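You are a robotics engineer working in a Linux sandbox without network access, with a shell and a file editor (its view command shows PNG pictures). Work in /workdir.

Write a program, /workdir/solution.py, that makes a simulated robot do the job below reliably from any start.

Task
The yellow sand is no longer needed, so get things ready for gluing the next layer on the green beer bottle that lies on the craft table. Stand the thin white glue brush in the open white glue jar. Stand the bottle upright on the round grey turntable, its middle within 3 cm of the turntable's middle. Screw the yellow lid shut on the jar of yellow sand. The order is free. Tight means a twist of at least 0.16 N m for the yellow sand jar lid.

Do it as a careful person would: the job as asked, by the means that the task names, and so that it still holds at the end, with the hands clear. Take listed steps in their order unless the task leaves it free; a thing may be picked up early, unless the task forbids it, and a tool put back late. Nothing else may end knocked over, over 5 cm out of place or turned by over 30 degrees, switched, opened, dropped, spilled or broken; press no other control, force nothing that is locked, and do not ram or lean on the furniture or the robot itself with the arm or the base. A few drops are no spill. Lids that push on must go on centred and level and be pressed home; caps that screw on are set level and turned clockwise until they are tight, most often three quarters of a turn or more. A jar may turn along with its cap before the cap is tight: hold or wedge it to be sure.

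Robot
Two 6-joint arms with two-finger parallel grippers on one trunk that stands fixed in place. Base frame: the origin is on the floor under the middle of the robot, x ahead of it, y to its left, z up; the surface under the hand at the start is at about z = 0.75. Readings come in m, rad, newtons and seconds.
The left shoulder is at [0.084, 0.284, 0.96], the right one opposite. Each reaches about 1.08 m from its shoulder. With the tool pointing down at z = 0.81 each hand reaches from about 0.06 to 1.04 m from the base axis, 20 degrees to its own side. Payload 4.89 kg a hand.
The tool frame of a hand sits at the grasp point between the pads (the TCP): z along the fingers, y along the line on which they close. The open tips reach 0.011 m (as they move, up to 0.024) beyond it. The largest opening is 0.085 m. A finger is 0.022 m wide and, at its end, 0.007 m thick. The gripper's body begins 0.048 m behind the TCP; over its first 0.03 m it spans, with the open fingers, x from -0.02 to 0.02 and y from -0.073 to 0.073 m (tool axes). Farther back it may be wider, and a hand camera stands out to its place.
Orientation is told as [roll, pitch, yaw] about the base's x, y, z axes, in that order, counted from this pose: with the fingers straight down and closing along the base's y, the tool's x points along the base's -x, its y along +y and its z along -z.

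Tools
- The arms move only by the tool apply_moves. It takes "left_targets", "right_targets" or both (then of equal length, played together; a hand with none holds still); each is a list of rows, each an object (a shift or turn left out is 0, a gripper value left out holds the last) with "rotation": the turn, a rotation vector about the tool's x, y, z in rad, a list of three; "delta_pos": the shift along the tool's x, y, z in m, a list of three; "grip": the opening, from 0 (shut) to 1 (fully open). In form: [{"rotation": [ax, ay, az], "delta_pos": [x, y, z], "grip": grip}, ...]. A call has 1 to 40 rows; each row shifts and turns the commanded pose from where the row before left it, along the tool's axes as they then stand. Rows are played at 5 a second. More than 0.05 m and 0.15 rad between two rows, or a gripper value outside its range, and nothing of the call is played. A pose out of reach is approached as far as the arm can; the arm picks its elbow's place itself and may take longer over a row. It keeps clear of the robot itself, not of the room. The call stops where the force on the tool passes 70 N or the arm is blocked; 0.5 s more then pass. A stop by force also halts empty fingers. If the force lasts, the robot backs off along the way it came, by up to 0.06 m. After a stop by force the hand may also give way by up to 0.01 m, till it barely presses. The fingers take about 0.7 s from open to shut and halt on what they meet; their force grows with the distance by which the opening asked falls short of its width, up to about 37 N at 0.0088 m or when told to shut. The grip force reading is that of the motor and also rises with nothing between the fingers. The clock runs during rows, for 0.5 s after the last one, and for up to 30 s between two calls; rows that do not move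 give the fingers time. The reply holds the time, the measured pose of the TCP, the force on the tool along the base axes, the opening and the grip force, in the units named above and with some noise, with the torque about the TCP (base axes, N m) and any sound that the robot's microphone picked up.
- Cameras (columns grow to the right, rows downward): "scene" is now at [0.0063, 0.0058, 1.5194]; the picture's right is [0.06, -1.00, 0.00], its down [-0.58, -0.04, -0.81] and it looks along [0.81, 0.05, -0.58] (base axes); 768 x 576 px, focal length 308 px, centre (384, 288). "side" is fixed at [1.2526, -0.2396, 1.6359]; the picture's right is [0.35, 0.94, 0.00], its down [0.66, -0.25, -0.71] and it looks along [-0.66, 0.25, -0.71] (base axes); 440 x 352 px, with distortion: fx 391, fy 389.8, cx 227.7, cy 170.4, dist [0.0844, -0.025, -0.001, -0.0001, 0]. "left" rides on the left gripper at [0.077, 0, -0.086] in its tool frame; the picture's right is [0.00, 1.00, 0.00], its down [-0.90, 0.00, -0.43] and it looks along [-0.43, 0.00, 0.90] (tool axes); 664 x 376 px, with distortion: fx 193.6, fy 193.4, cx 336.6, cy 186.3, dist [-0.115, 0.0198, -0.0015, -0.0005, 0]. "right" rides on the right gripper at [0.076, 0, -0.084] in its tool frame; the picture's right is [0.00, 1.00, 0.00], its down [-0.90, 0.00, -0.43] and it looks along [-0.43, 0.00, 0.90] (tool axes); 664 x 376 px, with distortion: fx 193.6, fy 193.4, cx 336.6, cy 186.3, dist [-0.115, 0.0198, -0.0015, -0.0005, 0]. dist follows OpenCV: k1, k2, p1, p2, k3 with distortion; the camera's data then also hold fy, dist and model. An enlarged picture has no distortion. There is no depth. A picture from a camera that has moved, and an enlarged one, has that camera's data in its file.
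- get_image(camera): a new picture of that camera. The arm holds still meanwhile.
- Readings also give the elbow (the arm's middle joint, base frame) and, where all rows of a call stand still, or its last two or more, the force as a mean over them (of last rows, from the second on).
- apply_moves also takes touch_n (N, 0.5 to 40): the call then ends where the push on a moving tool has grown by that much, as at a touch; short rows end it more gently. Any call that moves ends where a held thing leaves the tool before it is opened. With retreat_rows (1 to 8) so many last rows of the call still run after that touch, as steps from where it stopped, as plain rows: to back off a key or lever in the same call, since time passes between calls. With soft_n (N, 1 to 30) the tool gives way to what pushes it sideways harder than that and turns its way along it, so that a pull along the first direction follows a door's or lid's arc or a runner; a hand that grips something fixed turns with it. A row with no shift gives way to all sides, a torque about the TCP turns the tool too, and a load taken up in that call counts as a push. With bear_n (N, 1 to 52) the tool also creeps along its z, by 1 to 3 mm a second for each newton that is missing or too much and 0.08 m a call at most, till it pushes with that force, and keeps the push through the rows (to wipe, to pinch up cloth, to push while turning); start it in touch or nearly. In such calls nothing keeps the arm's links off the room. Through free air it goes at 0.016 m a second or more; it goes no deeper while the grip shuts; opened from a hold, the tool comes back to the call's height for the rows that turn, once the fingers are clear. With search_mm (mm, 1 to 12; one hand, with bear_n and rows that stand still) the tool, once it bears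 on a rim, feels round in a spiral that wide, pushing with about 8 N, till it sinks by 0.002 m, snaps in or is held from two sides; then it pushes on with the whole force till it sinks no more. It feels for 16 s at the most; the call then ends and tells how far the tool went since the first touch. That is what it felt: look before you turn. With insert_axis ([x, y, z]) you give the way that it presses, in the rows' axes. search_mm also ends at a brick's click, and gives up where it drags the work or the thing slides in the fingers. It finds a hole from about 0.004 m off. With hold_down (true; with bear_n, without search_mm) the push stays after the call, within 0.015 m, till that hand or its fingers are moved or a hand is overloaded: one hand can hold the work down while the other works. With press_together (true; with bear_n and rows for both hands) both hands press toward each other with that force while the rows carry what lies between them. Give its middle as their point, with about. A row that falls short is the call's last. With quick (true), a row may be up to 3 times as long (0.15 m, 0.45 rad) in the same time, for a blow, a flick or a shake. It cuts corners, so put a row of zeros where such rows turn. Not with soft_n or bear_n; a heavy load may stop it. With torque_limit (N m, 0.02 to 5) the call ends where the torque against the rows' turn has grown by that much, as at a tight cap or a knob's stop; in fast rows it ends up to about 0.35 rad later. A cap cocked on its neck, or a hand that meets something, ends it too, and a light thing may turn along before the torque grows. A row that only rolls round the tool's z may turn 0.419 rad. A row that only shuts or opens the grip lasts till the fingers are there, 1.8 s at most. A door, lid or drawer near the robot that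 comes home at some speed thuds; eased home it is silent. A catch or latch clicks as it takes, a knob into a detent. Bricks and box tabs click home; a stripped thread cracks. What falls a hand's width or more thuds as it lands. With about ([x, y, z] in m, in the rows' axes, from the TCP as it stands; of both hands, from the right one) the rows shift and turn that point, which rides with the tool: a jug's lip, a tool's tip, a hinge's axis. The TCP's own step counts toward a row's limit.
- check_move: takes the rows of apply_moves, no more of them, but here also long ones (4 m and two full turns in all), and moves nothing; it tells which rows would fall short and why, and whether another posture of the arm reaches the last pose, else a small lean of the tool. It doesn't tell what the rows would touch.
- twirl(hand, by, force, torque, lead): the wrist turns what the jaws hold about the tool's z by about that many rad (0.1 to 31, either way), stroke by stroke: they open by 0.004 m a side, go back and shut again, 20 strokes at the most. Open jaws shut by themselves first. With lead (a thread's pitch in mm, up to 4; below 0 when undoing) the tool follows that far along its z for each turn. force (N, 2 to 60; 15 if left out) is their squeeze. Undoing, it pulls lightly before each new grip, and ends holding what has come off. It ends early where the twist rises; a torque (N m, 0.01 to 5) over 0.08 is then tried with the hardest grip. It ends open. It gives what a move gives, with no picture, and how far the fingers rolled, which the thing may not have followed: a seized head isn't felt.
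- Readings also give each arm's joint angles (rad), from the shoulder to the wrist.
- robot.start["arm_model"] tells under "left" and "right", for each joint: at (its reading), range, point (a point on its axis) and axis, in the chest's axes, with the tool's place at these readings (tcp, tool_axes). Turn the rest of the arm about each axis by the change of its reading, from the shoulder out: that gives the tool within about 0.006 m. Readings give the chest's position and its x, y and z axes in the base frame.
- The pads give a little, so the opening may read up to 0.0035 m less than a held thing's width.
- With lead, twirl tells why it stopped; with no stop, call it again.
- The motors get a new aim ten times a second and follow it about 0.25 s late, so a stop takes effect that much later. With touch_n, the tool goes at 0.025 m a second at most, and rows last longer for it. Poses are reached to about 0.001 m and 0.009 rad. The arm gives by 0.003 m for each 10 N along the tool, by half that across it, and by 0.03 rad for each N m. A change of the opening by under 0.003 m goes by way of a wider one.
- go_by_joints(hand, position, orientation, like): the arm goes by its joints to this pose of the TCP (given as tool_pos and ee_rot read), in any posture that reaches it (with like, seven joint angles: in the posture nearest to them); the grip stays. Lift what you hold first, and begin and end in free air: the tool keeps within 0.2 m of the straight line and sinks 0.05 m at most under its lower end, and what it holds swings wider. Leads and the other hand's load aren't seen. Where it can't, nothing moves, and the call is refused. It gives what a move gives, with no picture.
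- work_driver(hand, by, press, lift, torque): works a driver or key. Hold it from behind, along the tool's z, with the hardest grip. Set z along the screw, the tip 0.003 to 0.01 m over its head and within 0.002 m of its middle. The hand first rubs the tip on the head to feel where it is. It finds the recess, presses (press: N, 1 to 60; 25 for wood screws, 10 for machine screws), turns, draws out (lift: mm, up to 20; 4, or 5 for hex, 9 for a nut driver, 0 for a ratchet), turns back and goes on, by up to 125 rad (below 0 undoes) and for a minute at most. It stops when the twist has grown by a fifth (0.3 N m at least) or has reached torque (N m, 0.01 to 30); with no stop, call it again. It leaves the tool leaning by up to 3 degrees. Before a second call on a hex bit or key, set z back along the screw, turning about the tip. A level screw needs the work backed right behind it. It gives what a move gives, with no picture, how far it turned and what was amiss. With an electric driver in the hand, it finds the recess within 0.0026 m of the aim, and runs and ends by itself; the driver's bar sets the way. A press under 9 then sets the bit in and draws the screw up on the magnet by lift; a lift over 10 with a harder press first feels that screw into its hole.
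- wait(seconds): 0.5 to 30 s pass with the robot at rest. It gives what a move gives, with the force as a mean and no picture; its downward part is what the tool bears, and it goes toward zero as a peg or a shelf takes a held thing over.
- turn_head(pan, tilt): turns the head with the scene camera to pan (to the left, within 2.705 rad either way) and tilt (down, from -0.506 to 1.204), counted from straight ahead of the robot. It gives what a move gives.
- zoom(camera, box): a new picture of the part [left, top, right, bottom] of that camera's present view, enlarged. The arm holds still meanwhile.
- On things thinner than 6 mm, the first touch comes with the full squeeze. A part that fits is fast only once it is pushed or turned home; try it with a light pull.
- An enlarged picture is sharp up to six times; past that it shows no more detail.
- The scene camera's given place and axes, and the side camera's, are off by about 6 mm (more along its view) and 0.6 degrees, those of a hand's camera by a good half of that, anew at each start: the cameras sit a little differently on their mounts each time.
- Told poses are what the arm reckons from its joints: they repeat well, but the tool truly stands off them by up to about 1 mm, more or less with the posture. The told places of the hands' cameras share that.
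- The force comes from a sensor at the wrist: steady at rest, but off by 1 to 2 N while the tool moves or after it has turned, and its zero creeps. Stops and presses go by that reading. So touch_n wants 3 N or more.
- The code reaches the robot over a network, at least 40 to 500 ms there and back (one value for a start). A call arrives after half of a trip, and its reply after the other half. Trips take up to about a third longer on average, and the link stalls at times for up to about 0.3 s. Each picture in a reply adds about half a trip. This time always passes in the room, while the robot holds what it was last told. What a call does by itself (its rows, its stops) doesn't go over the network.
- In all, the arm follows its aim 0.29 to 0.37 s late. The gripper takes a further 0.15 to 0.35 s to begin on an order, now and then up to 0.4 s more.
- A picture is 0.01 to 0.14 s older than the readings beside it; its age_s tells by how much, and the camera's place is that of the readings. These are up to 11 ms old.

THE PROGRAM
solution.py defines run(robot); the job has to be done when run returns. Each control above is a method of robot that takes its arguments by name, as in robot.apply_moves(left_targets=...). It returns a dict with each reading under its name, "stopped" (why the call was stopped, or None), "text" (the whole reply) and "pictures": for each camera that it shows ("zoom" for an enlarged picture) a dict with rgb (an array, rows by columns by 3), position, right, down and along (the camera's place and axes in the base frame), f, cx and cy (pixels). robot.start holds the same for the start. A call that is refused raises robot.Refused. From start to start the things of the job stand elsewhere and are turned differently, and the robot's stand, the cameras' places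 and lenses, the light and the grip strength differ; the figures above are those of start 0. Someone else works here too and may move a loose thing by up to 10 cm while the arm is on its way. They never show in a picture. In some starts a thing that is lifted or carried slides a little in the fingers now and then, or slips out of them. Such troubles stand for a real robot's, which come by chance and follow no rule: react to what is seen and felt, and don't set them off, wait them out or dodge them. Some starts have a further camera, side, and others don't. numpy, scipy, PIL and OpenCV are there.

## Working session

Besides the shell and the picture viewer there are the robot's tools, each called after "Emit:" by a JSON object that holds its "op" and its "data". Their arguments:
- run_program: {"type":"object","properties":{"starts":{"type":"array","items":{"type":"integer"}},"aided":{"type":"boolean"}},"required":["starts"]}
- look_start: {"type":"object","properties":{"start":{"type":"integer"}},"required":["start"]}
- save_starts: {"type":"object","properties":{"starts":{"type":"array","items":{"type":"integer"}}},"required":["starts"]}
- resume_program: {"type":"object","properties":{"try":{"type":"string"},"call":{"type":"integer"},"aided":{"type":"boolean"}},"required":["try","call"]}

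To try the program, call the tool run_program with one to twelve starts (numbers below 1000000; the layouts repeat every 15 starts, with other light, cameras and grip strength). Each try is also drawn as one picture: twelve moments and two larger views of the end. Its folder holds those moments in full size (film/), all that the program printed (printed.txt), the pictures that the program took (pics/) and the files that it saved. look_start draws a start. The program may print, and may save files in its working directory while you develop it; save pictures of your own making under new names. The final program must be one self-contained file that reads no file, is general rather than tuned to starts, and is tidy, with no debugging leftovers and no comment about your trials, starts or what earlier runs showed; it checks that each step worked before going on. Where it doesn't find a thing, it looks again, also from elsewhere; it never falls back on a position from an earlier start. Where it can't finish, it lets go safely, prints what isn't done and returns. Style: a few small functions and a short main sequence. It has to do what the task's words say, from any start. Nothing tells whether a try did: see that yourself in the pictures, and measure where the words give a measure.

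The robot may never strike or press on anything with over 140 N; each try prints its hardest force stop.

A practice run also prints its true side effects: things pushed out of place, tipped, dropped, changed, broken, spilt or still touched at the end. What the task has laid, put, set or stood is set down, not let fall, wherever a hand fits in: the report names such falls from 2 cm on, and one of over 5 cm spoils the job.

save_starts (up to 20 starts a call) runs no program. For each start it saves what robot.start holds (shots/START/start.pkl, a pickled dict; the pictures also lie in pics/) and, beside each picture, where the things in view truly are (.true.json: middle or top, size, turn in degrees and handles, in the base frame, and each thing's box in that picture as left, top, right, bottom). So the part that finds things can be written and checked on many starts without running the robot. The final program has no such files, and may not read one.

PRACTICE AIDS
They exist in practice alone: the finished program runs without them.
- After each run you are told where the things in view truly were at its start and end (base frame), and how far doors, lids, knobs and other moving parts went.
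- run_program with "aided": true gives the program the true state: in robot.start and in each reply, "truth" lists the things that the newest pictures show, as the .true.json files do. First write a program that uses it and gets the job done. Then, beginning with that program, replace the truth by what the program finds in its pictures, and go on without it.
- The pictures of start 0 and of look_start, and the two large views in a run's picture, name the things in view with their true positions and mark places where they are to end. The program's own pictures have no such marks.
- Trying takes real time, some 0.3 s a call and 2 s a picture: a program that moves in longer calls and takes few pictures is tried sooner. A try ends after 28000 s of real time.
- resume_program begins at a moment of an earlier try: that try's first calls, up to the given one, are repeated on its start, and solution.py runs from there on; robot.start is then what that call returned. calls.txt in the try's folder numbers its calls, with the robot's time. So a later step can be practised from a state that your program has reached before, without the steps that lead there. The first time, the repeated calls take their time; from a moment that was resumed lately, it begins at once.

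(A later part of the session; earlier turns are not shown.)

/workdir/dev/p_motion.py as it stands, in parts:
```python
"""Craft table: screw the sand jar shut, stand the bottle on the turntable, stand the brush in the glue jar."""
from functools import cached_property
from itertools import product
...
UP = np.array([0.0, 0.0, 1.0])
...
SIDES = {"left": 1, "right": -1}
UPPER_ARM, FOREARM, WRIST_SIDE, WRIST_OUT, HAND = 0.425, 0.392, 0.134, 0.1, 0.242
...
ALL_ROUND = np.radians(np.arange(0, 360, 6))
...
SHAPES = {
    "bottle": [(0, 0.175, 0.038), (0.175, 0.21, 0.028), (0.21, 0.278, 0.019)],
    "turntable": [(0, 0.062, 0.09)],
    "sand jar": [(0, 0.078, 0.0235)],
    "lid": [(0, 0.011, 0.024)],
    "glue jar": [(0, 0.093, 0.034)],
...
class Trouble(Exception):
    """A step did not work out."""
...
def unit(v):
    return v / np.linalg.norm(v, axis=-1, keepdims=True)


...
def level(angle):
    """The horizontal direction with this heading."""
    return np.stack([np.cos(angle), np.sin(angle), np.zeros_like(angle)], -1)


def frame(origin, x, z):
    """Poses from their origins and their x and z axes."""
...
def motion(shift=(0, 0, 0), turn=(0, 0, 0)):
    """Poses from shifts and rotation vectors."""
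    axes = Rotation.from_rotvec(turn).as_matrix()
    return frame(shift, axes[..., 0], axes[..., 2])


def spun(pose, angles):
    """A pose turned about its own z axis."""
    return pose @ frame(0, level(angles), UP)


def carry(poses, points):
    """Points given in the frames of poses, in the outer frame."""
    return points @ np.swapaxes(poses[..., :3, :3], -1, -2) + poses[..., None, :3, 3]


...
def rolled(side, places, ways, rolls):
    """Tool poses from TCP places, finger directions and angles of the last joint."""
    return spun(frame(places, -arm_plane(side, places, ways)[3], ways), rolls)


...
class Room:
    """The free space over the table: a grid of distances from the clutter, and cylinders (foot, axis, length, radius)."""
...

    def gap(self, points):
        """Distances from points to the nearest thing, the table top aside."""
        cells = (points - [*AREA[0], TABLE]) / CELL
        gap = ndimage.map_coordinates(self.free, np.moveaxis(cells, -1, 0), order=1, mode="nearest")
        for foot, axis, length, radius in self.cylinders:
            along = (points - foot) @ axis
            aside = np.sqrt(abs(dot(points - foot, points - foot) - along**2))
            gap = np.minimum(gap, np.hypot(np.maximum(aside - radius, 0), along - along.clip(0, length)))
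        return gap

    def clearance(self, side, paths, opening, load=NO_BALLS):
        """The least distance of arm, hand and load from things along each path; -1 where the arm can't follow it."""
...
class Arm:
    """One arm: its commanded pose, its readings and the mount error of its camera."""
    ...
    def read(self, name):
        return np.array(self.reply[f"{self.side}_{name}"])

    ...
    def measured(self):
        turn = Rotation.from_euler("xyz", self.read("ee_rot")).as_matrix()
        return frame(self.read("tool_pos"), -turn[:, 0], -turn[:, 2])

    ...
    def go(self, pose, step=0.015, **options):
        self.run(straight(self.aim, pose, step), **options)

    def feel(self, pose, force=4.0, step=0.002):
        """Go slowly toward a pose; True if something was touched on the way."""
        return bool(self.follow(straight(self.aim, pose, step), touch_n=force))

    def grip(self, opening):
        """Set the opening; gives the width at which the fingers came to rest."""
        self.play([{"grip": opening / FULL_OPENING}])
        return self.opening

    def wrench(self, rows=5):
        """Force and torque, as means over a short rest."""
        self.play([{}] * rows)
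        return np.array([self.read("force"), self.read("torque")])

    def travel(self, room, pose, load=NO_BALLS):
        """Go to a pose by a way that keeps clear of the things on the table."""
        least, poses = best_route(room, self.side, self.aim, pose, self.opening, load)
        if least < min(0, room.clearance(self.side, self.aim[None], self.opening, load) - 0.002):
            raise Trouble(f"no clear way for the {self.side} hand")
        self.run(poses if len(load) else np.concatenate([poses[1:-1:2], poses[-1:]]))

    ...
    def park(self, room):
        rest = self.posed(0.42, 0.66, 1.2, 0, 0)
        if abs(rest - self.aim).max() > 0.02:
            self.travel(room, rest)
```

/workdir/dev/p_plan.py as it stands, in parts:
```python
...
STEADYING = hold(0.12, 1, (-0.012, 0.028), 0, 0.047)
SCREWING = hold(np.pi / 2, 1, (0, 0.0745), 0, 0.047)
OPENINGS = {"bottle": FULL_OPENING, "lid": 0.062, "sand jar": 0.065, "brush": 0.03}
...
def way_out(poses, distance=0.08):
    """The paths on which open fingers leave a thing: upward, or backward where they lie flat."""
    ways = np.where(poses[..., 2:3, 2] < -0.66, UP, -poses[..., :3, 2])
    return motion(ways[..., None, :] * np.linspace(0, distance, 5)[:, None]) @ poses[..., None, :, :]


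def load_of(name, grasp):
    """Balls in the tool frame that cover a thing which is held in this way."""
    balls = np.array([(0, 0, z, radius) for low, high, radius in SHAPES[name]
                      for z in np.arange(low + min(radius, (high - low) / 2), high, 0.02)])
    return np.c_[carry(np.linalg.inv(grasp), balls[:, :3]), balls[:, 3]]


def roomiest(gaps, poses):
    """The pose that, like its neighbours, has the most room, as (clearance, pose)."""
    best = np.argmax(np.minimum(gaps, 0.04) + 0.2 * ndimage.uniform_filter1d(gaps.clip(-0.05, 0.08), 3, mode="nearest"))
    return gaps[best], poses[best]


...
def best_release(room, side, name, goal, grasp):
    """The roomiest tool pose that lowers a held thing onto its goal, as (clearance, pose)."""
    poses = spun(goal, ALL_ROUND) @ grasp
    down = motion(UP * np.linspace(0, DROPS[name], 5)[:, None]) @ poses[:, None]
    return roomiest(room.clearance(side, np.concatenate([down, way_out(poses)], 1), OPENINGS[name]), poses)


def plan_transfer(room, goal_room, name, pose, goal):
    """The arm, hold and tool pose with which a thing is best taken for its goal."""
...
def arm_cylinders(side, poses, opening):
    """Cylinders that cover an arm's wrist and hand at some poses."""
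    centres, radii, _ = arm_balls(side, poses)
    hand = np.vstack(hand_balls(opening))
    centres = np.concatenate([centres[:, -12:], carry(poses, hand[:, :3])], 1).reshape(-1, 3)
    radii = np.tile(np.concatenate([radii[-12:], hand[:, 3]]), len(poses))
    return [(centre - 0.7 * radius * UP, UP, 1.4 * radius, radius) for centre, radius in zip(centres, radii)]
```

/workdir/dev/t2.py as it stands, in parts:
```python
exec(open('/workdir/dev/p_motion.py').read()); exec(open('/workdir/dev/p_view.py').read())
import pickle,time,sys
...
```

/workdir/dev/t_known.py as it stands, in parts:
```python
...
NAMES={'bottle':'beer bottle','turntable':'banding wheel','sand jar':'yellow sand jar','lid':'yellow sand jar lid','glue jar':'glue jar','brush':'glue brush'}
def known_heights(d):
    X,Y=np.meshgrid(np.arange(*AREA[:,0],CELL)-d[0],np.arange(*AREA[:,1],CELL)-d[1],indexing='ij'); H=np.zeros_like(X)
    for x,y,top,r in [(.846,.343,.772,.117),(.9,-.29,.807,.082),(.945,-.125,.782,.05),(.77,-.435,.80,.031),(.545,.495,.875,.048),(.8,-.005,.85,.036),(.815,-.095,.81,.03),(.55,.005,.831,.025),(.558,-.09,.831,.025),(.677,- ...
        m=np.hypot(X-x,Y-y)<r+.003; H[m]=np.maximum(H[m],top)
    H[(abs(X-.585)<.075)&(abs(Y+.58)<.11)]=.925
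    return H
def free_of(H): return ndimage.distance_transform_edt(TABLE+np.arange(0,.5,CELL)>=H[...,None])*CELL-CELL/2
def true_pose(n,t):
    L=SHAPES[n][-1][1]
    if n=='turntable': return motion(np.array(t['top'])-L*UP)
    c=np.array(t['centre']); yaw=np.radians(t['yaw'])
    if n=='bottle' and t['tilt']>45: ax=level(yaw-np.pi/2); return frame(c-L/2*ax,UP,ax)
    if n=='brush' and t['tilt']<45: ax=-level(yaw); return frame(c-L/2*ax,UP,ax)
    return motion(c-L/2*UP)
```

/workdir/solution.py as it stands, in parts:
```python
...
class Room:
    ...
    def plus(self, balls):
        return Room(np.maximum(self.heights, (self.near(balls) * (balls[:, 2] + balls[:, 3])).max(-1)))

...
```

```bash
cd /workdir; cat > dev/p_steps.py <<'E'


# ---------------------------------------------------------------- taking and bringing things

def approach(world, name, goal):
    """Bring a hand over a thing and look at it from there, following it if it has been moved."""
    for _ in range(4):
        seen = world.things[name]
        side, grasp, start = plan_transfer(world.room(name), world.room(name, BASES.get(name)), name, seen, goal)
        arm = world.use(side)
        arm.grip(OPENINGS[name])
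        arm.travel(world.room(), way_out(start)[-1])
        if world.inspect(arm, name) < 0.012:
            return arm, grasp, np.linalg.inv(seen) @ start
    raise Trouble(f"the {name} does not stay in one place")


def take(world, name, goal):
    """Grasp a thing and lift it a little; gives the arm that holds it."""
    arm, grasp, hold_now = approach(world, name, goal)
    arm.go(way_out(world.things[name] @ hold_now, 0.045)[-1], touch_n=10)
    if world.inspect(arm, name) > 0.008:
        raise Trouble(f"the {name} has been moved")
    start = world.things[name] @ hold_now
    arm.go(way_out(start, 0.045)[-1], touch_n=10)
    if arm.feel(start, force=6, step=0.005) and np.linalg.norm((arm.aim - start)[:3, 3]) > 0.003:
        raise Trouble(f"the fingers met something on their way to the {name}")
    arm.grip(0)
    world.held = Held(name, arm, grasp)
    check_hold(world)
    arm.go(motion(0.04 * UP) @ arm.aim, 0.01)
    check_hold(world)
    return arm


def check_hold(world):
    name, arm, _ = world.held
    if abs(arm.opening - WIDTHS[name]) > 0.004:
        world.held = None
        raise Trouble(f"the {name} is not in the hand")


def bring(world, goal):
    """Carry the held thing to just above a goal; gives the tool pose that sets it there."""
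    name, arm, grasp = world.held
    room = world.room(name, BASES.get(name))
    gap, end = best_release(room, arm.side, name, goal, grasp)
    if gap < 0:
        raise Trouble(f"there is no room to set the {name} down")
    arm.travel(room if name == "lid" else world.room(name), motion(DROPS[name] * UP) @ end, load_of(name, grasp))
    check_hold(world)
    return end


def set_down(world, end, force=4.0):
    """Lower the held thing till it stands; gives how far above the expected height that was."""
    arm = world.held.arm
    arm.go(motion(DROPS[world.held.name] * UP) @ end)
    if not arm.feel(motion(0.012 * UP) @ end, force, 0.005):
        arm.feel(motion(-0.012 * UP) @ end, force, 0.002)
    return arm.aim[2, 3] - end[2, 3]


def let_go(world):
    name, arm, grasp = world.held
    arm.grip(OPENINGS[name])
    world.things[name], world.held = arm.aim @ np.linalg.inv(grasp), None
    arm.go(way_out(arm.aim)[-1])


def on(world, base, height):
    return motion(world.things[base][:3, 3] + height * UP)


# ---------------------------------------------------------------- the three steps

def stand_bottle(world):
    take(world, "bottle", on(world, "turntable", 0.062))
    for _ in range(4):
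        end = bring(world, on(world, "turntable", 0.062))
        if world.inspect(None, "turntable") < 0.012:
            break
    if abs(set_down(world, end)) > 0.011:
        raise Trouble("the bottle does not come to stand on the turntable")
    let_go(world)


def stand_brush(world):
    arm = take(world, "brush", on(world, "glue jar", 0.006))
    for _ in range(4):
        end = bring(world, on(world, "glue jar", 0.006))
        if world.inspect(arm, "glue jar") < 0.006:
            break
    if set_down(world, end, 3) > 0.03:
        raise Trouble("the brush does not go into the glue jar")
    let_go(world)


def put_lid_on(world):
    arm = take(world, "lid", on(world, "sand jar", 0.073))
    grasp = world.held.grasp
    for _ in range(4):
        room, load = world.room("lid"), load_of("lid", grasp)
        end = best_release(world.room("lid", "sand jar"), arm.side, "lid", on(world, "sand jar", 0.073), grasp)[1]
        back = -0.06 * unit(end[:3, 2] * [1, 1, 0])
        looks = motion(back + UP * np.arange(0.04, 0.15, 0.02)[:, None]) @ end
        arm.travel(room, looks[np.argmax(room.clearance(arm.side, looks[:, None], arm.opening, load).clip(-1, 0.02))], load)
        check_hold(world)
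        if world.inspect(arm, "sand jar") < 0.012:
            break
    grasp = world.grasp_now()
    end = motion(on(world, "sand jar", 0.073)[:3, 3] - (end @ np.linalg.inv(grasp))[:3, 3]) @ end
    arm.travel(world.room("lid", "sand jar"), motion(DROPS["lid"] * UP) @ end, load)
    arm.go(motion(0.009 * UP) @ end)
    for offset in [np.zeros(3), *(0.0014 * level(np.arange(6) * np.pi / 3)), *(0.0026 * level(np.arange(11) * 0.57))]:
        arm.go(motion(offset + 0.007 * UP) @ end)
        arm.feel(motion(offset - 0.005 * UP) @ end, 5, 0.001)
        height = arm.read("tool_pos")[2] - end[2, 3]
        print("probe", offset, height)
        if height < 0.0022:
            return let_go(world)
        arm.go(motion(offset + 0.007 * UP) @ end)
    raise Trouble("the lid does not go onto the jar")


def screw_lid(world):
    home = world.things["sand jar"]
    del world.things["lid"]
    arm = take(world, "sand jar", home)
    helper, grasp = world.other(arm), world.held.grasp
    place = motion([0.62, 0.1 * SIDES[arm.side], 1.06])
    screwing = rolled(arm.side, (place @ SCREWING)[:3, 3], -UP, np.linspace(-2.7, 2.7, 10))
    room = world.room("sand jar")
    poses = spun(place, ALL_ROUND) @ STEADYING
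    steady = roomiest(room.plus(arm_cylinders(arm.side, screwing, 0.062)).clearance(helper.side, way_out(poses), 0.07), poses)[1]
    beside = room.plus(arm_cylinders(helper.side, way_out(steady)[::2], 0.07))
    offer = best_release(beside, arm.side, "sand jar", place, grasp)[1]
    arm.travel(room, offer, load_of("sand jar", grasp))
    check_hold(world)
    helper.grip(0.07)
    helper.travel(room.plus(arm_cylinders(arm.side, offer[None], 0.05)), way_out(steady)[-1])
    helper.go(steady, touch_n=8)
    print("helper", helper.grip(0))
    arm.grip(0.065)
    arm.go(way_out(offer, 0.045)[-1])
    arm.travel(beside, way_out(screwing[0], 0.03)[-1])
    arm.go(screwing[0], touch_n=8)
    world.snap("screw", arm)
    arm.reply = world.robot.twirl(hand=arm.side, by=10, force=30, torque=0.27, lead=3.6)
    print({k: v for k, v in arm.reply.items() if not k.startswith(("left", "right", "chest", "head", "truth", "text", "pictures"))})
    world.snap("screwed", arm)
    arm.aim = arm.measured()
    arm.grip(0.065)
    arm.go(way_out(arm.aim, 0.03)[-1])
    arm.travel(beside, way_out(offer, 0.045)[-1])
    arm.go(offer, touch_n=8)
    arm.grip(0)
    check_hold(world)
    helper.grip(0.07)
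    helper.go(way_out(steady)[-1])
    helper.park(room.plus(arm_cylinders(arm.side, offer[None], 0.05)))
    print("down", set_down(world, bring(world, home)))
    let_go(world)
    world.things["lid"] = on(world, "sand jar", 0.07)
E
python - <<'E'
s=open('/workdir/dev/p_motion.py').read()
s=s.replace('''    def gap(self, points):
        """Distances from points''','''    def plus(self, cylinders):
        return Room(self.free, self.cylinders + cylinders)

    def gap(self, points):
        """Distances from points''').replace("from functools import cached_property","from collections import namedtuple\nfrom functools import cached_property")
open('/workdir/dev/p_motion.py','w').write(s)
s=open('/workdir/dev/p_plan.py').read()
s=s.replace('''DROPS =''','''WIDTHS = {"bottle": 0.076, "lid": 0.047, "sand jar": 0.047, "brush": 0.0065}
BASES = {"bottle": "turntable", "lid": "sand jar", "brush": "glue jar"}
Held = namedtuple("Held", "name arm grasp")
DROPS =''')
open('/workdir/dev/p_plan.py','w').write(s)
E
cat > dev/t_spy.py <<'E'

class Spy:
    """dev only: logs changes of the true state"""
    def __init__(s,robot):
        s.r=robot; s.start=robot.start; s.Refused=robot.Refused; s.T={}; s.last={}; s.tool={}; s.rel={}; s.t=0; s.pics=[]; s.tag=''; s.note(robot.start,'start')
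    def note(s,r,call):
        s.t=r.get('t',s.t)
        for side in SIDES:
            if side+'_tool_pos' in r:
                m=Rotation.from_euler('xyz',r[side+'_ee_rot']).as_matrix(); s.tool[side]=(frame(np.array(r[side+'_tool_pos']),-m[:,0],-m[:,2]),r[side+'_grasp_force'],r[side+'_width'])
        for k in r:
            if not k.startswith(('left','right','chest','head','stopped','text','truth','pictures')) and k!='t' and call not in('twirl','start'): print(f'  [{s.t:.0f}] {k}: {str(r[k])[:120]}')
        for t in r.get('truth',[]):
            n=t['name']; s.T[n]=t
            if n not in NAMES.values() and n not in ('rinsing glass','small spray bottle'): continue
            c=np.array(t.get('centre',t.get('top'))); holder=[k for k,(P,f,w) in s.tool.items() if f>8 and w>0.003 and np.linalg.norm(P[:3,3]-c)<0.08]
            if holder:
                P=s.tool[holder[0]][0]; rel=(c-P[:3,3])@P[:3,:3]; old=s.rel.get(n)
                if old is None or old[0]!=holder[0]: s.rel[n]=(holder[0],rel)
                elif np.linalg.norm(rel-old[1])>0.0022: print(f'  [{s.t:.0f}] SLIDE {n} by {((rel-old[1])*1000).round(1)} at {c} tilt {t.get("tilt")}'); s.rel[n]=(holder[0],rel)
                s.last[n]=c
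            else:
                was=s.rel.pop(n,None)
                if n in s.last and np.linalg.norm(c-s.last[n])>0.005: print(f'  [{s.t:.0f}] {"LEFT HAND" if was else "MOVED"} {n} {s.last[n]} -> {c} yaw {t.get("yaw")} tilt {t.get("tilt")} tools {[P[:3,3] for P,_,_ in s.tool.values()]}')
                s.last[n]=c
    def __getattr__(s,name):
        def call(**k):
            r=getattr(s.r,name)(**k); s.note(r,name)
            for cam,p in r.get('pictures',{}).items():
                s.pics.append(dict(p,cam=k.get('camera',cam),tag=s.tag,t=s.t,tools={a:b[0] for a,b in s.tool.items()},widths={a:b[2] for a,b in s.tool.items()},truth={t['name']:t for t in r.get('truth',[]) if t['name'] in NAMES.values()}))
            return r
        return call
E
cat > dev/t_world.py <<'E'

class World:
    def __init__(s,robot):
        s.robot=robot; s.arms={k:Arm(robot,k) for k in SIDES}; s.held=None
        hi=Room(free_of(np.full_like(known_heights((0,0)),1.0)))
        for a in s.arms.values():
            robot.tag='fingers'; robot.zoom(camera=a.side,box=[222,190,452,320]); a.park(hi)
        robot.turn_head(pan=0,tilt=0.8); s.glance()
    def glance(s):
        for a in s.arms.values():
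            if hasattr(s,'free'): a.park(s.room())
        s.robot.tag='glance'; s.robot.zoom(camera='scene',box=[164,108,604,438]); T=s.robot.T
        if not hasattr(s,'free'):
            d=np.round((np.array(T['banding wheel']['top'][:2])-[.635,-.305])/.05)*.05; s.free=free_of(known_heights(d))
            T.setdefault('yellow sand jar lid',{'centre':[*(d+[.955,.075]),.7555],'yaw':90,'tilt':0})
        s.things={n:true_pose(n,T[t]) for n,t in NAMES.items()}
    def room(s,*skip):
        return Room(s.free,[(P[:3,3]+lo*P[:3,2],P[:3,2],hi-lo,r) for n,P in s.things.items() if n not in skip for lo,hi,r in SHAPES[n]])
    def other(s,arm): return next(a for a in s.arms.values() if a is not arm)
    def use(s,side): s.other(s.arms[side]).park(s.room()); return s.arms[side]
    def snap(s,tag,arm):
        s.robot.tag=tag; s.robot.zoom(camera=arm.side,box=[187,120,487,290]); T=s.robot.T; print(tag,[(T[n]['centre'],T[n]['yaw'],T[n]['tilt']) for n in ('yellow sand jar lid','yellow sand jar')])
    def inspect(s,arm,name):
        s.robot.tag='inspect '+name
        if arm is None: s.robot.zoom(camera='scene',box=[380,180,620,360])
        elif name in('lid','sand jar'): s.robot.zoom(camera=arm.side,box=[167,80,507,272])
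        else: s.robot.get_image(camera=arm.side)
        old=s.things[name]; s.things[name]=new=true_pose(name,s.robot.T[NAMES[name]]); L=SHAPES[name][-1][1]
        return np.linalg.norm(carry(new,np.array([0*UP,L*UP]))-carry(old,np.array([0*UP,L*UP])),axis=1).max()
    def grasp_now(s):
        return np.linalg.inv(true_pose('lid',s.robot.T[NAMES['lid']]))@s.held.arm.aim
def run(robot):
    robot=Spy(robot); w=World(robot)
    try:
        for step in (put_lid_on,screw_lid,stand_bottle,stand_brush):
            for attempt in range(2):
                print(f'[{robot.t:.0f}]',step.__name__)
                try: step(w); break
                except Trouble as e:
                    print(f'[{robot.t:.0f}] TROUBLE',e)
                    if w.held: return
                    for a in w.arms.values():
                        if a.aim[2,3]<1: a.grip(0.065); a.go(way_out(a.aim)[-1])
                    w.glance()
            else: return
        w.glance()
    finally: pickle.dump(robot.pics,open('pics.pkl','wb'))
E
cat dev/p_motion.py dev/p_plan.py dev/p_steps.py dev/t_known.py dev/t_spy.py dev/t_world.py > solution.py; python -m pyflakes solution.py 2>/dev/null | head
```

```text
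(no output)
```

Emit:
{"op": "run_program", "data": {"starts": [7], "aided": true}}

```text
start 7: the program ran to its end; ended at 253 s after 93 calls; force stops 0; side effects: none; picture: runs/015_start7/film.png
truly, at the start (base frame, m): glue brush middle [0.643, 0.381, 0.754], turned -110.0 degrees; glue jar middle [0.528, 0.353, 0.797], turned 90.0 degrees; beer bottle middle [0.564, 0.19, 0.787], turned -148.0 degrees; banding wheel top [0.585, -0.355, 0.812], turned 90.0 degrees; yellow sand jar middle [0.954, -0.055, 0.789], turned 169.0 degrees; small spray bottle trigger middle [0.54, -0.23, 0.93], turned to -0.0 degrees (shut 0.0, open 20.0); red sand jar lid middle [0.508, -0.14, 0.826], turned 87.0 degrees; small spray bottle middle [0.51, -0.235, 0.862], turned -170.0 degrees; pink paint tube cap middle [0.515, 0.422, 0.845], turned 37.0 degrees; paint bottle cap middle [0.5, 0.437, 0.85], turned 60.0 degrees; blue sand jar lid middle [0.5, -0.045, 0.826], turned 78.0 degrees; paint bottle cap middle [0.489, 0.456, 0.862], turned 110.0 degrees; purple paint tube cap middle [0.465, 0.436, 0.845], turned -67.0 degrees; white paint tube cap middle [0.525, 0.458, 0.846], turned 108.0 degrees; red sand jar middle [0.508, -0.14, 0.789], turned 87.0 degrees; pink paint tube middle [0.512, 0.426, 0.8], turned 37.0 degrees
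truly, at the end (base frame, m): glue brush middle [0.643, 0.381, 0.754], turned -110.0 degrees; glue jar middle [0.529, 0.356, 0.797], turned 93.0 degrees; beer bottle middle [0.585, 0.196, 0.787], turned -155.0 degrees; banding wheel top [0.585, -0.355, 0.812], turned 90.0 degrees; yellow sand jar middle [0.955, -0.053, 0.789], turned 157.0 degrees; spares drawer middle [0.541, -0.579, 0.867], slid to 0.0 (shut 0.0, open 0.095); mini drawer chest middle [0.535, -0.63, 0.835], turned 90.0 degrees; paint bottle cap middle [0.489, 0.456, 0.862], turned 110.0 degrees; white paint tube cap middle [0.525, 0.458, 0.846], turned 108.0 degrees; paint bottle cap middle [0.5, 0.437, 0.85], turned 60.0 degrees; purple paint tube cap middle [0.465, 0.436, 0.845], turned -67.0 degrees; pink paint tube cap middle [0.515, 0.422, 0.845], turned 37.0 degrees; sticks drawer middle [0.541, -0.579, 0.785], slid to 0.0 (shut 0.0, open 0.095); glue stick middle [0.495, -0.485, 0.798], turned 90.0 degrees
truly, parts that move: small spray bottle trigger turns from 0 (shut) to 20 (open) degrees: -0 at the start, -0 to -0 on the way, -0 at the end; banding wheel plate turns from 0 (shut) to 360 (open) degrees: -0 at the start, -0 to -0 on the way, -0 at the end; spares drawer slides from 0 (shut) to 95 (open) mm: 0 at the start, 0 to 0 on the way, 0 at the end; sticks drawer slides from 0 (shut) to 95 (open) mm: 0 at the start, 0 to 0 on the way, 0 at the end
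  [0] 2.59 times; it has an f, cx and cy of its own: 
  [5] 2.59 times; it has an f, cx and cy of its own: 
  [10] 1.75 times; it has an f, cx and cy of its own: 
[10] put_lid_on
  [21] 1.72 times; it has an f, cx and cy of its own: 
  [23] 1.72 times; it has an f, cx and cy of its own: 
  [36] 1.72 times; it has an f, cx and cy of its own: 
  [43] SLIDE yellow sand jar by [ 1.7  0.1 -3.7] at [ 0.954 -0.055  0.789] tilt 0
probe [0. 0. 0.] 0.0045000000000001705
  [44] SLIDE yellow sand jar by [-1.6 -1.   2. ] at [ 0.954 -0.055  0.789] tilt 0
  [47] SLIDE yellow sand jar by [ 1.4  1.4 -2.1] at [ 0.954 -0.055  0.789] tilt 0
probe [0.001 0.    0.   ] 0.0045000000000001705
  [49] SLIDE yellow sand jar by [-0.9  1.2  2.5] at [ 0.954 -0.055  0.789] tilt 0
  [52] SLIDE yellow sand jar by [ 1.   0.1 -2.3] at [ 0.954 -0.055  0.789] tilt 0
probe [0.001 0.001 0.   ] 0.0046000000000001595
  [52] SLIDE yellow sand jar by [ 0.3 -1.3  2.5] at [ 0.954 -0.055  0.789] tilt 0
  [57] SLIDE yellow sand jar by [ 2.2 -0.5 -6.5] at [ 0.953 -0.054  0.789] tilt 0
probe [-0.001  0.001  0.   ] 1.1102230246251565e-16
[60] screw_lid
  [77] 1.72 times; it has an f, cx and cy of its own: 
  [79] 1.72 times; it has an f, cx and cy of its own: 
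helper 0.045
  [128] 1.98 times; it has an f, cx and cy of its own: 
screw [([0.62, -0.1, 1.138], -131.0, 0), ([0.62, -0.1, 1.098], -70.0, 0)]
  [147] SLIDE yellow sand jar lid by [ 3.   0.5 -1. ] at [ 0.619 -0.099  1.135] tilt 0
{'stopped': 'the twist at the wrist rose to the torque asked for', 't': 147.2, 'fingers rolled': 4.485, 'strokes': 3}
  [147] 1.98 times; it has an f, cx and cy of its own: 
screwed [([0.619, -0.099, 1.135], -51.0, 0), ([0.619, -0.099, 1.098], -84.0, 0)]
down 0.0013974061016399641
[191] stand_bottle
  [206] taken: 
  [208] taken: 
[211] TROUBLE the fingers met something on their way to the bottle
  [212] MOVED beer bottle [0.564 0.19  0.787] -> [0.574 0.193 0.787] yaw -152.0 tilt 90 tools [array([0.418, 0.659, 1.204]), array([0.562, 0.191, 0.831])]
  [224] 1.75 times; it has an f, cx and cy of its own: 
[224] stand_bottle
  [235] taken: 
  [237] taken: 
[240] TROUBLE the fingers met something on their way to the bottle
  [241] MOVED beer bottle [0.575 0.193 0.787] -> [0.585 0.196 0.787] yaw -155.0 tilt 90 tools [array([0.418, 0.659, 1.204]), array([0.572, 0.194, 0.83 ])]
  [252] 1.75 times; it has an f, cx and cy of its own:
```

```bash
cd /workdir; python - <<'E'
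s=open('/workdir/dev/p_plan.py').read()
s=s.replace('''    ways = np.where(poses[..., 2:3, 2] < -0.66, UP, -poses[..., :3, 2])
''','''    closing = poses[..., :3, 1]
    ways = np.where(poses[..., 2:3, 2] < -0.66, unit(UP - closing * closing[..., 2:]), -poses[..., :3, 2])
''')
open('/workdir/dev/p_plan.py','w').write(s)
s=open('/workdir/dev/t_spy.py').read()
s=s.replace("and k!='t' and","and k not in('t','taken') and 'times;' not in k and")
s=s.replace("np.linalg.norm(P[:3,3]-c)<0.08]","np.linalg.norm(P[:3,3]-c)<0.08 and (n!='yellow sand jar' or P[2,3]-c[2]<0.045)]")
open('/workdir/dev/t_spy.py','w').write(s)
s=open('/workdir/dev/p_steps.py').read()
s=s.replace('''    arm.aim = arm.measured()
    arm.grip(0.065)
''','''    arm.aim = arm.measured()
    arm.grip(0)
    w0 = arm.wrench(8), helper.wrench(8)
    for k in range(2):
        arm.run([spun(arm.aim, 0.06)], pressing=True)
        print("twist", [round(float((a.wrench(8) - w)[1, 2] + np.cross(a.aim[:3, 3] - place[:3, 3], (a.wrench(2) - w)[0])[2]), 3) for a, w in zip((arm, helper), w0)])
    world.snap("checked", arm)
    arm.grip(0.065)
''').replace('''        print("probe", offset, height)
''','''        print("probe", round(height, 4), end=" ")
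''')
open('/workdir/dev/p_steps.py','w').write(s)
E
cat dev/p_motion.py dev/p_plan.py dev/p_steps.py dev/t_known.py dev/t_spy.py dev/t_world.py > solution.py
```

```text
(no output)
```

Emit:
{"op": "run_program", "data": {"starts": [16,17,23,24,26,27,28,29], "aided": true}}

```text
start 16: the program crashed; ended at 243 s after 90 calls; force stops 0; side effects: bottle is still touched; picture: runs/016_start16/film.png
truly, at the start (base frame, m): glue brush middle [0.643, 0.381, 0.754], turned -110.0 degrees; glue jar middle [0.528, 0.353, 0.797], turned 90.0 degrees; beer bottle middle [0.564, 0.19, 0.787], turned -148.0 degrees; banding wheel top [0.585, -0.355, 0.812], turned 90.0 degrees; yellow sand jar middle [0.913, -0.067, 0.789], turned 44.0 degrees; small spray bottle trigger middle [0.54, -0.23, 0.93], turned to -0.0 degrees (shut 0.0, open 20.0); small spray bottle middle [0.51, -0.235, 0.862], turned -170.0 degrees; red sand jar lid middle [0.508, -0.14, 0.826], turned 87.0 degrees; paint bottle cap middle [0.489, 0.456, 0.862], turned 110.0 degrees; paint bottle cap middle [0.5, 0.437, 0.85], turned 60.0 degrees; pink paint tube cap middle [0.515, 0.422, 0.845], turned 37.0 degrees; purple paint tube cap middle [0.465, 0.436, 0.845], turned -67.0 degrees; white paint tube cap middle [0.525, 0.458, 0.846], turned 108.0 degrees; blue sand jar lid middle [0.5, -0.045, 0.826], turned 78.0 degrees; banding wheel plate middle [0.585, -0.355, 0.805], turned to -0.0 degrees (shut 0.0, open 360.0); red sand jar middle [0.508, -0.14, 0.789], turned 87.0 degrees
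truly, at the end (base frame, m): glue brush middle [0.643, 0.381, 0.754], turned -110.0 degrees; glue jar middle [0.528, 0.353, 0.797], turned 90.0 degrees; beer bottle middle [0.587, -0.355, 0.992], turned 133.0 degrees; banding wheel top [0.585, -0.355, 0.812], turned 90.0 degrees; yellow sand jar middle [0.913, -0.068, 0.789], turned 20.0 degrees; small spray bottle trigger middle [0.54, -0.23, 0.93], turned to -0.0 degrees (shut 0.0, open 20.0); banding wheel plate middle [0.585, -0.355, 0.805], turned to -0.0 degrees (shut 0.0, open 360.0); small spray bottle middle [0.51, -0.235, 0.862], turned -170.0 degrees; banding wheel middle [0.585, -0.355, 0.773], turned 90.0 degrees; glue stick middle [0.495, -0.485, 0.798], turned 90.0 degrees; spares drawer middle [0.541, -0.579, 0.867], slid to 0.0 (shut 0.0, open 0.095); dial middle [0.72, -0.485, 0.798], turned to 0.0 degrees (shut 0.0, open 355.0); red sand jar lid middle [0.508, -0.14, 0.826], turned 87.0 degrees; kitchen timer middle [0.72, -0.485, 0.767], turned 90.0 degrees; sticks drawer middle [0.541, -0.579, 0.785], slid to 0.0 (shut 0.0, open 0.095); red sand jar middle [0.508, -0.14, 0.789], turned 87.0 degrees
truly, parts that move: small spray bottle trigger turns from 0 (shut) to 20 (open) degrees: -0 at the start, -0 to -0 on the way, -0 at the end; banding wheel plate turns from 0 (shut) to 360 (open) degrees: -0 at the start, -0 to -0 on the way, -0 at the end; spares drawer slides from 0 (shut) to 95 (open) mm: 0 at the start, 0 to 0 on the way, 0 at the end; sticks drawer slides from 0 (shut) to 95 (open) mm: 0 at the start, 0 to 0 on the way, 0 at the end; dial turns from 0 (shut) to 355 (open) degrees: 0 at the start, 0 to 0 on the way, 0 at the end
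ED banding wheel [ 0.585 -0.355  0.812] -> [ 0.585 -0.355  0.773] yaw 90.0 tilt 0 tools [array([0.42, 0.66, 1.2 ]), array([ 0.513, -0.227,  1.149])]
  [9] MOVED banding wheel [ 0.585 -0.355  0.773] -> [ 0.585 -0.355  0.812] yaw 90.0 tilt None tools [array([0.42, 0.66, 1.2 ]), array([ 0.419, -0.66 ,  1.2  ])]
[10] put_lid_on
probe 0.0003 [44] screw_lid
helper 0.0452
screw [([0.621, -0.1, 1.137], 18.0, 1), ([0.621, -0.1, 1.098], -46.0, 1)]
  [130] SLIDE yellow sand jar lid by [ 3.7  0.9 -0.1] at [ 0.621 -0.099  1.133] tilt 1
{'stopped': 'the twist at the wrist rose to the torque asked for', 't': 129.8, 'fingers rolled': 4.573, 'strokes': 3}
screwed [([0.621, -0.099, 1.133], 89.0, 1), ([0.62, -0.099, 1.097], -69.0, 1)]
twist [0.27, -0.187]
twist [0.381, -0.239]
checked [([0.621, -0.1, 1.133], 83.0, 1), ([0.62, -0.099, 1.097], -71.0, 1)]
  [154] SLIDE yellow sand jar by [ 1.8  0.6 -1.3] at [ 0.62  -0.099  1.096] tilt 1
down 0.003217827523120942
[207] stand_bottle
  [238] SLIDE beer bottle by [ 2.6 -0.   2.2] at [ 0.478 -0.199  1.187] tilt 30
  [243] SLIDE beer bottle by [4.3 0.6 1.4] at [ 0.587 -0.354  0.993] tilt 23
  [243] MOVED banding wheel [ 0.585 -0.355  0.812] -> [ 0.585 -0.355  0.773] yaw 90.0 tilt 0 tools [array([0.419, 0.66 , 1.2  ]), array([ 0.585, -0.355,  1.003])]
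  [243] MOVED banding wheel [ 0.585 -0.355  0.773] -> [ 0.585 -0.355  0.812] yaw 90.0 tilt None tools [array([0.419, 0.66 , 1.2  ]), array([ 0.585, -0.355,  1.003])]
  [243] MOVED banding wheel [ 0.585 -0.355  0.812] -> [ 0.585 -0.355  0.773] yaw 90.0 tilt 0 tools [array([0.419, 0.66 , 1.2  ]), array([ 0.585, -0.355,  1.003])]
Traceback (most recent call last):
  File "solution.py", line 628, in run
    try: step(w); break
         ~~~~^^^
  File "solution.py", line 451, in stand_bottle
    if world.inspect(None, "turntable") < 0.012:
       ~~~~~~~~~~~~~^^^^^^^^^^^^^^^^^^^
  File "solution.py", line 618, in inspect
    old=s.things[name]; s.things[name]=new=true_pose(name,s.robot.T[NAMES[name]]); L=SHAPES[name][-1][1]
                                           ~~~~~~~~~^^^^^^^^^^^^^^^^^^^^^^^^^^^^^
  File "solution.py", line 554, in true_pose
    if n=='turntable': return motion(np.array(t['top'])-L*UP)
                                              ~^^^^^^^
KeyError: 'top'

start 17: the program crashed; ended at 260 s after 91 calls; force stops 0; side effects: bottle is still touched; picture: runs/016_start17/film.png
truly, at the start (base frame, m): glue brush middle [0.693, 0.381, 0.754], turned -110.0 degrees; glue jar middle [0.578, 0.353, 0.797], turned 90.0 degrees; beer bottle middle [0.614, 0.19, 0.787], turned -148.0 degrees; banding wheel top [0.635, -0.355, 0.812], turned 90.0 degrees; yellow sand jar middle [0.823, 0.068, 0.789], turned 111.0 degrees; small spray bottle trigger middle [0.59, -0.23, 0.93], turned to -0.0 degrees (shut 0.0, open 20.0); paint bottle cap middle [0.539, 0.456, 0.862], turned 110.0 degrees; paint bottle cap middle [0.55, 0.437, 0.85], turned 60.0 degrees; pink paint tube cap middle [0.565, 0.422, 0.845], turned 37.0 degrees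; white paint tube cap middle [0.575, 0.458, 0.846], turned 108.0 degrees; purple paint tube cap middle [0.515, 0.436, 0.845], turned -67.0 degrees; small spray bottle middle [0.56, -0.235, 0.862], turned -170.0 degrees; red sand jar lid middle [0.558, -0.14, 0.826], turned 87.0 degrees; pink paint tube middle [0.562, 0.426, 0.8], turned 37.0 degrees; white paint tube middle [0.57, 0.457, 0.801], turned 108.0 degrees; purple paint tube middle [0.521, 0.439, 0.801], turned -67.0 degrees
truly, at the end (base frame, m): glue brush middle [0.693, 0.381, 0.754], turned -110.0 degrees; glue jar middle [0.578, 0.353, 0.797], turned 90.0 degrees; beer bottle middle [0.637, -0.355, 0.999], turned 142.0 degrees; banding wheel top [0.635, -0.355, 0.812], turned 90.0 degrees; yellow sand jar middle [0.822, 0.069, 0.789], turned 99.0 degrees; small spray bottle trigger middle [0.59, -0.23, 0.93], turned to -0.0 degrees (shut 0.0, open 20.0); banding wheel plate middle [0.635, -0.355, 0.805], turned to -0.0 degrees (shut 0.0, open 360.0); small spray bottle middle [0.56, -0.235, 0.862], turned -170.0 degrees; banding wheel middle [0.635, -0.355, 0.773], turned 90.0 degrees; glue stick middle [0.545, -0.485, 0.798], turned 90.0 degrees; spares drawer middle [0.591, -0.579, 0.867], slid to 0.0 (shut 0.0, open 0.095); dial middle [0.77, -0.485, 0.798], turned to 0.0 degrees (shut 0.0, open 355.0); red sand jar lid middle [0.558, -0.14, 0.826], turned 87.0 degrees; kitchen timer middle [0.77, -0.485, 0.767], turned 90.0 degrees; sticks drawer middle [0.591, -0.579, 0.785], slid to 0.0 (shut 0.0, open 0.095); red sand jar middle [0.558, -0.14, 0.789], turned 87.0 degrees
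truly, parts that move: small spray bottle trigger turns from 0 (shut) to 20 (open) degrees: -0 at the start, -0 to -0 on the way, -0 at the end; banding wheel plate turns from 0 (shut) to 360 (open) degrees: -0 at the start, -0 to -0 on the way, -0 at the end; spares drawer slides from 0 (shut) to 95 (open) mm: 0 at the start, 0 to 0 on the way, 0 at the end; dial turns from 0 (shut) to 355 (open) degrees: 0 at the start, 0 to 0 on the way, 0 at the end; sticks drawer slides from 0 (shut) to 95 (open) mm: 0 at the start, 0 to 0 on the way, 0 at the end
[11] put_lid_on
probe 0.0005 [53] screw_lid
helper 0.0455
screw [([0.62, 0.101, 1.138], 156.0, 0), ([0.62, 0.101, 1.098], -129.0, 0)]
  [139] SLIDE yellow sand jar lid by [ 3.  -0.1 -0.1] at [0.62  0.101 1.135] tilt 1
{'stopped': 'the twist at the wrist rose to the torque asked for', 't': 138.7, 'fingers rolled': 4.503, 'strokes': 3}
screwed [([0.62, 0.101, 1.135], -123.0, 1), ([0.619, 0.1, 1.098], -140.0, 1)]
twist [0.3, -0.289]
twist [0.89, -0.821]
checked [([0.62, 0.1, 1.134], -128.0, 1), ([0.619, 0.1, 1.098], -143.0, 1)]
down 0.0010178275231208511
[216] stand_bottle
  [259] MOVED banding wheel [ 0.635 -0.355  0.812] -> [ 0.635 -0.355  0.773] yaw 90.0 tilt 0 tools [array([0.42 , 0.66 , 1.198]), array([ 0.636, -0.354,  1.002])]
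  [259] MOVED banding wheel [ 0.635 -0.355  0.773] -> [ 0.635 -0.355  0.812] yaw 90.0 tilt None tools [array([0.42 , 0.66 , 1.198]), array([ 0.636, -0.354,  1.002])]
  [259] MOVED banding wheel [ 0.635 -0.355  0.812] -> [ 0.635 -0.355  0.773] yaw 90.0 tilt 0 tools [array([0.42 , 0.66 , 1.198]), array([ 0.636, -0.354,  1.002])]
Traceback (most recent call last):
  File "solution.py", line 628, in run
    try: step(w); break
         ~~~~^^^
  File "solution.py", line 451, in stand_bottle
    if world.inspect(None, "turntable") < 0.012:
       ~~~~~~~~~~~~~^^^^^^^^^^^^^^^^^^^
  File "solution.py", line 618, in inspect
    old=s.things[name]; s.things[name]=new=true_pose(name,s.robot.T[NAMES[name]]); L=SHAPES[name][-1][1]
                                           ~~~~~~~~~^^^^^^^^^^^^^^^^^^^^^^^^^^^^^
  File "solution.py", line 554, in true_pose
    if n=='turntable': return motion(np.array(t['top'])-L*UP)
                                              ~^^^^^^^
KeyError: 'top'

start 23: the program crashed; ended at 229 s after 87 calls; force stops 0; side effects: bottle is still touched; picture: runs/016_start23/film.png
truly, at the start (base frame, m): glue brush middle [0.693, 0.381, 0.754], turned -110.0 degrees; glue jar middle [0.578, 0.353, 0.797], turned 90.0 degrees; beer bottle middle [0.614, 0.19, 0.787], turned -148.0 degrees; banding wheel top [0.635, -0.355, 0.812], turned 90.0 degrees; yellow sand jar middle [0.937, -0.073, 0.789], turned -139.0 degrees; small spray bottle trigger middle [0.59, -0.23, 0.93], turned to -0.0 degrees (shut 0.0, open 20.0); pink paint tube cap middle [0.565, 0.422, 0.845], turned 37.0 degrees; paint bottle cap middle [0.55, 0.437, 0.85], turned 60.0 degrees; small spray bottle middle [0.56, -0.235, 0.862], turned -170.0 degrees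; purple paint tube cap middle [0.515, 0.436, 0.845], turned -67.0 degrees; paint bottle cap middle [0.539, 0.456, 0.862], turned 110.0 degrees; red sand jar lid middle [0.558, -0.14, 0.826], turned 87.0 degrees; white paint tube cap middle [0.575, 0.458, 0.846], turned 108.0 degrees; blue sand jar lid middle [0.55, -0.045, 0.826], turned 78.0 degrees; pink paint tube middle [0.562, 0.426, 0.8], turned 37.0 degrees; glue jar lid middle [0.578, 0.269, 0.757], turned 89.0 degrees
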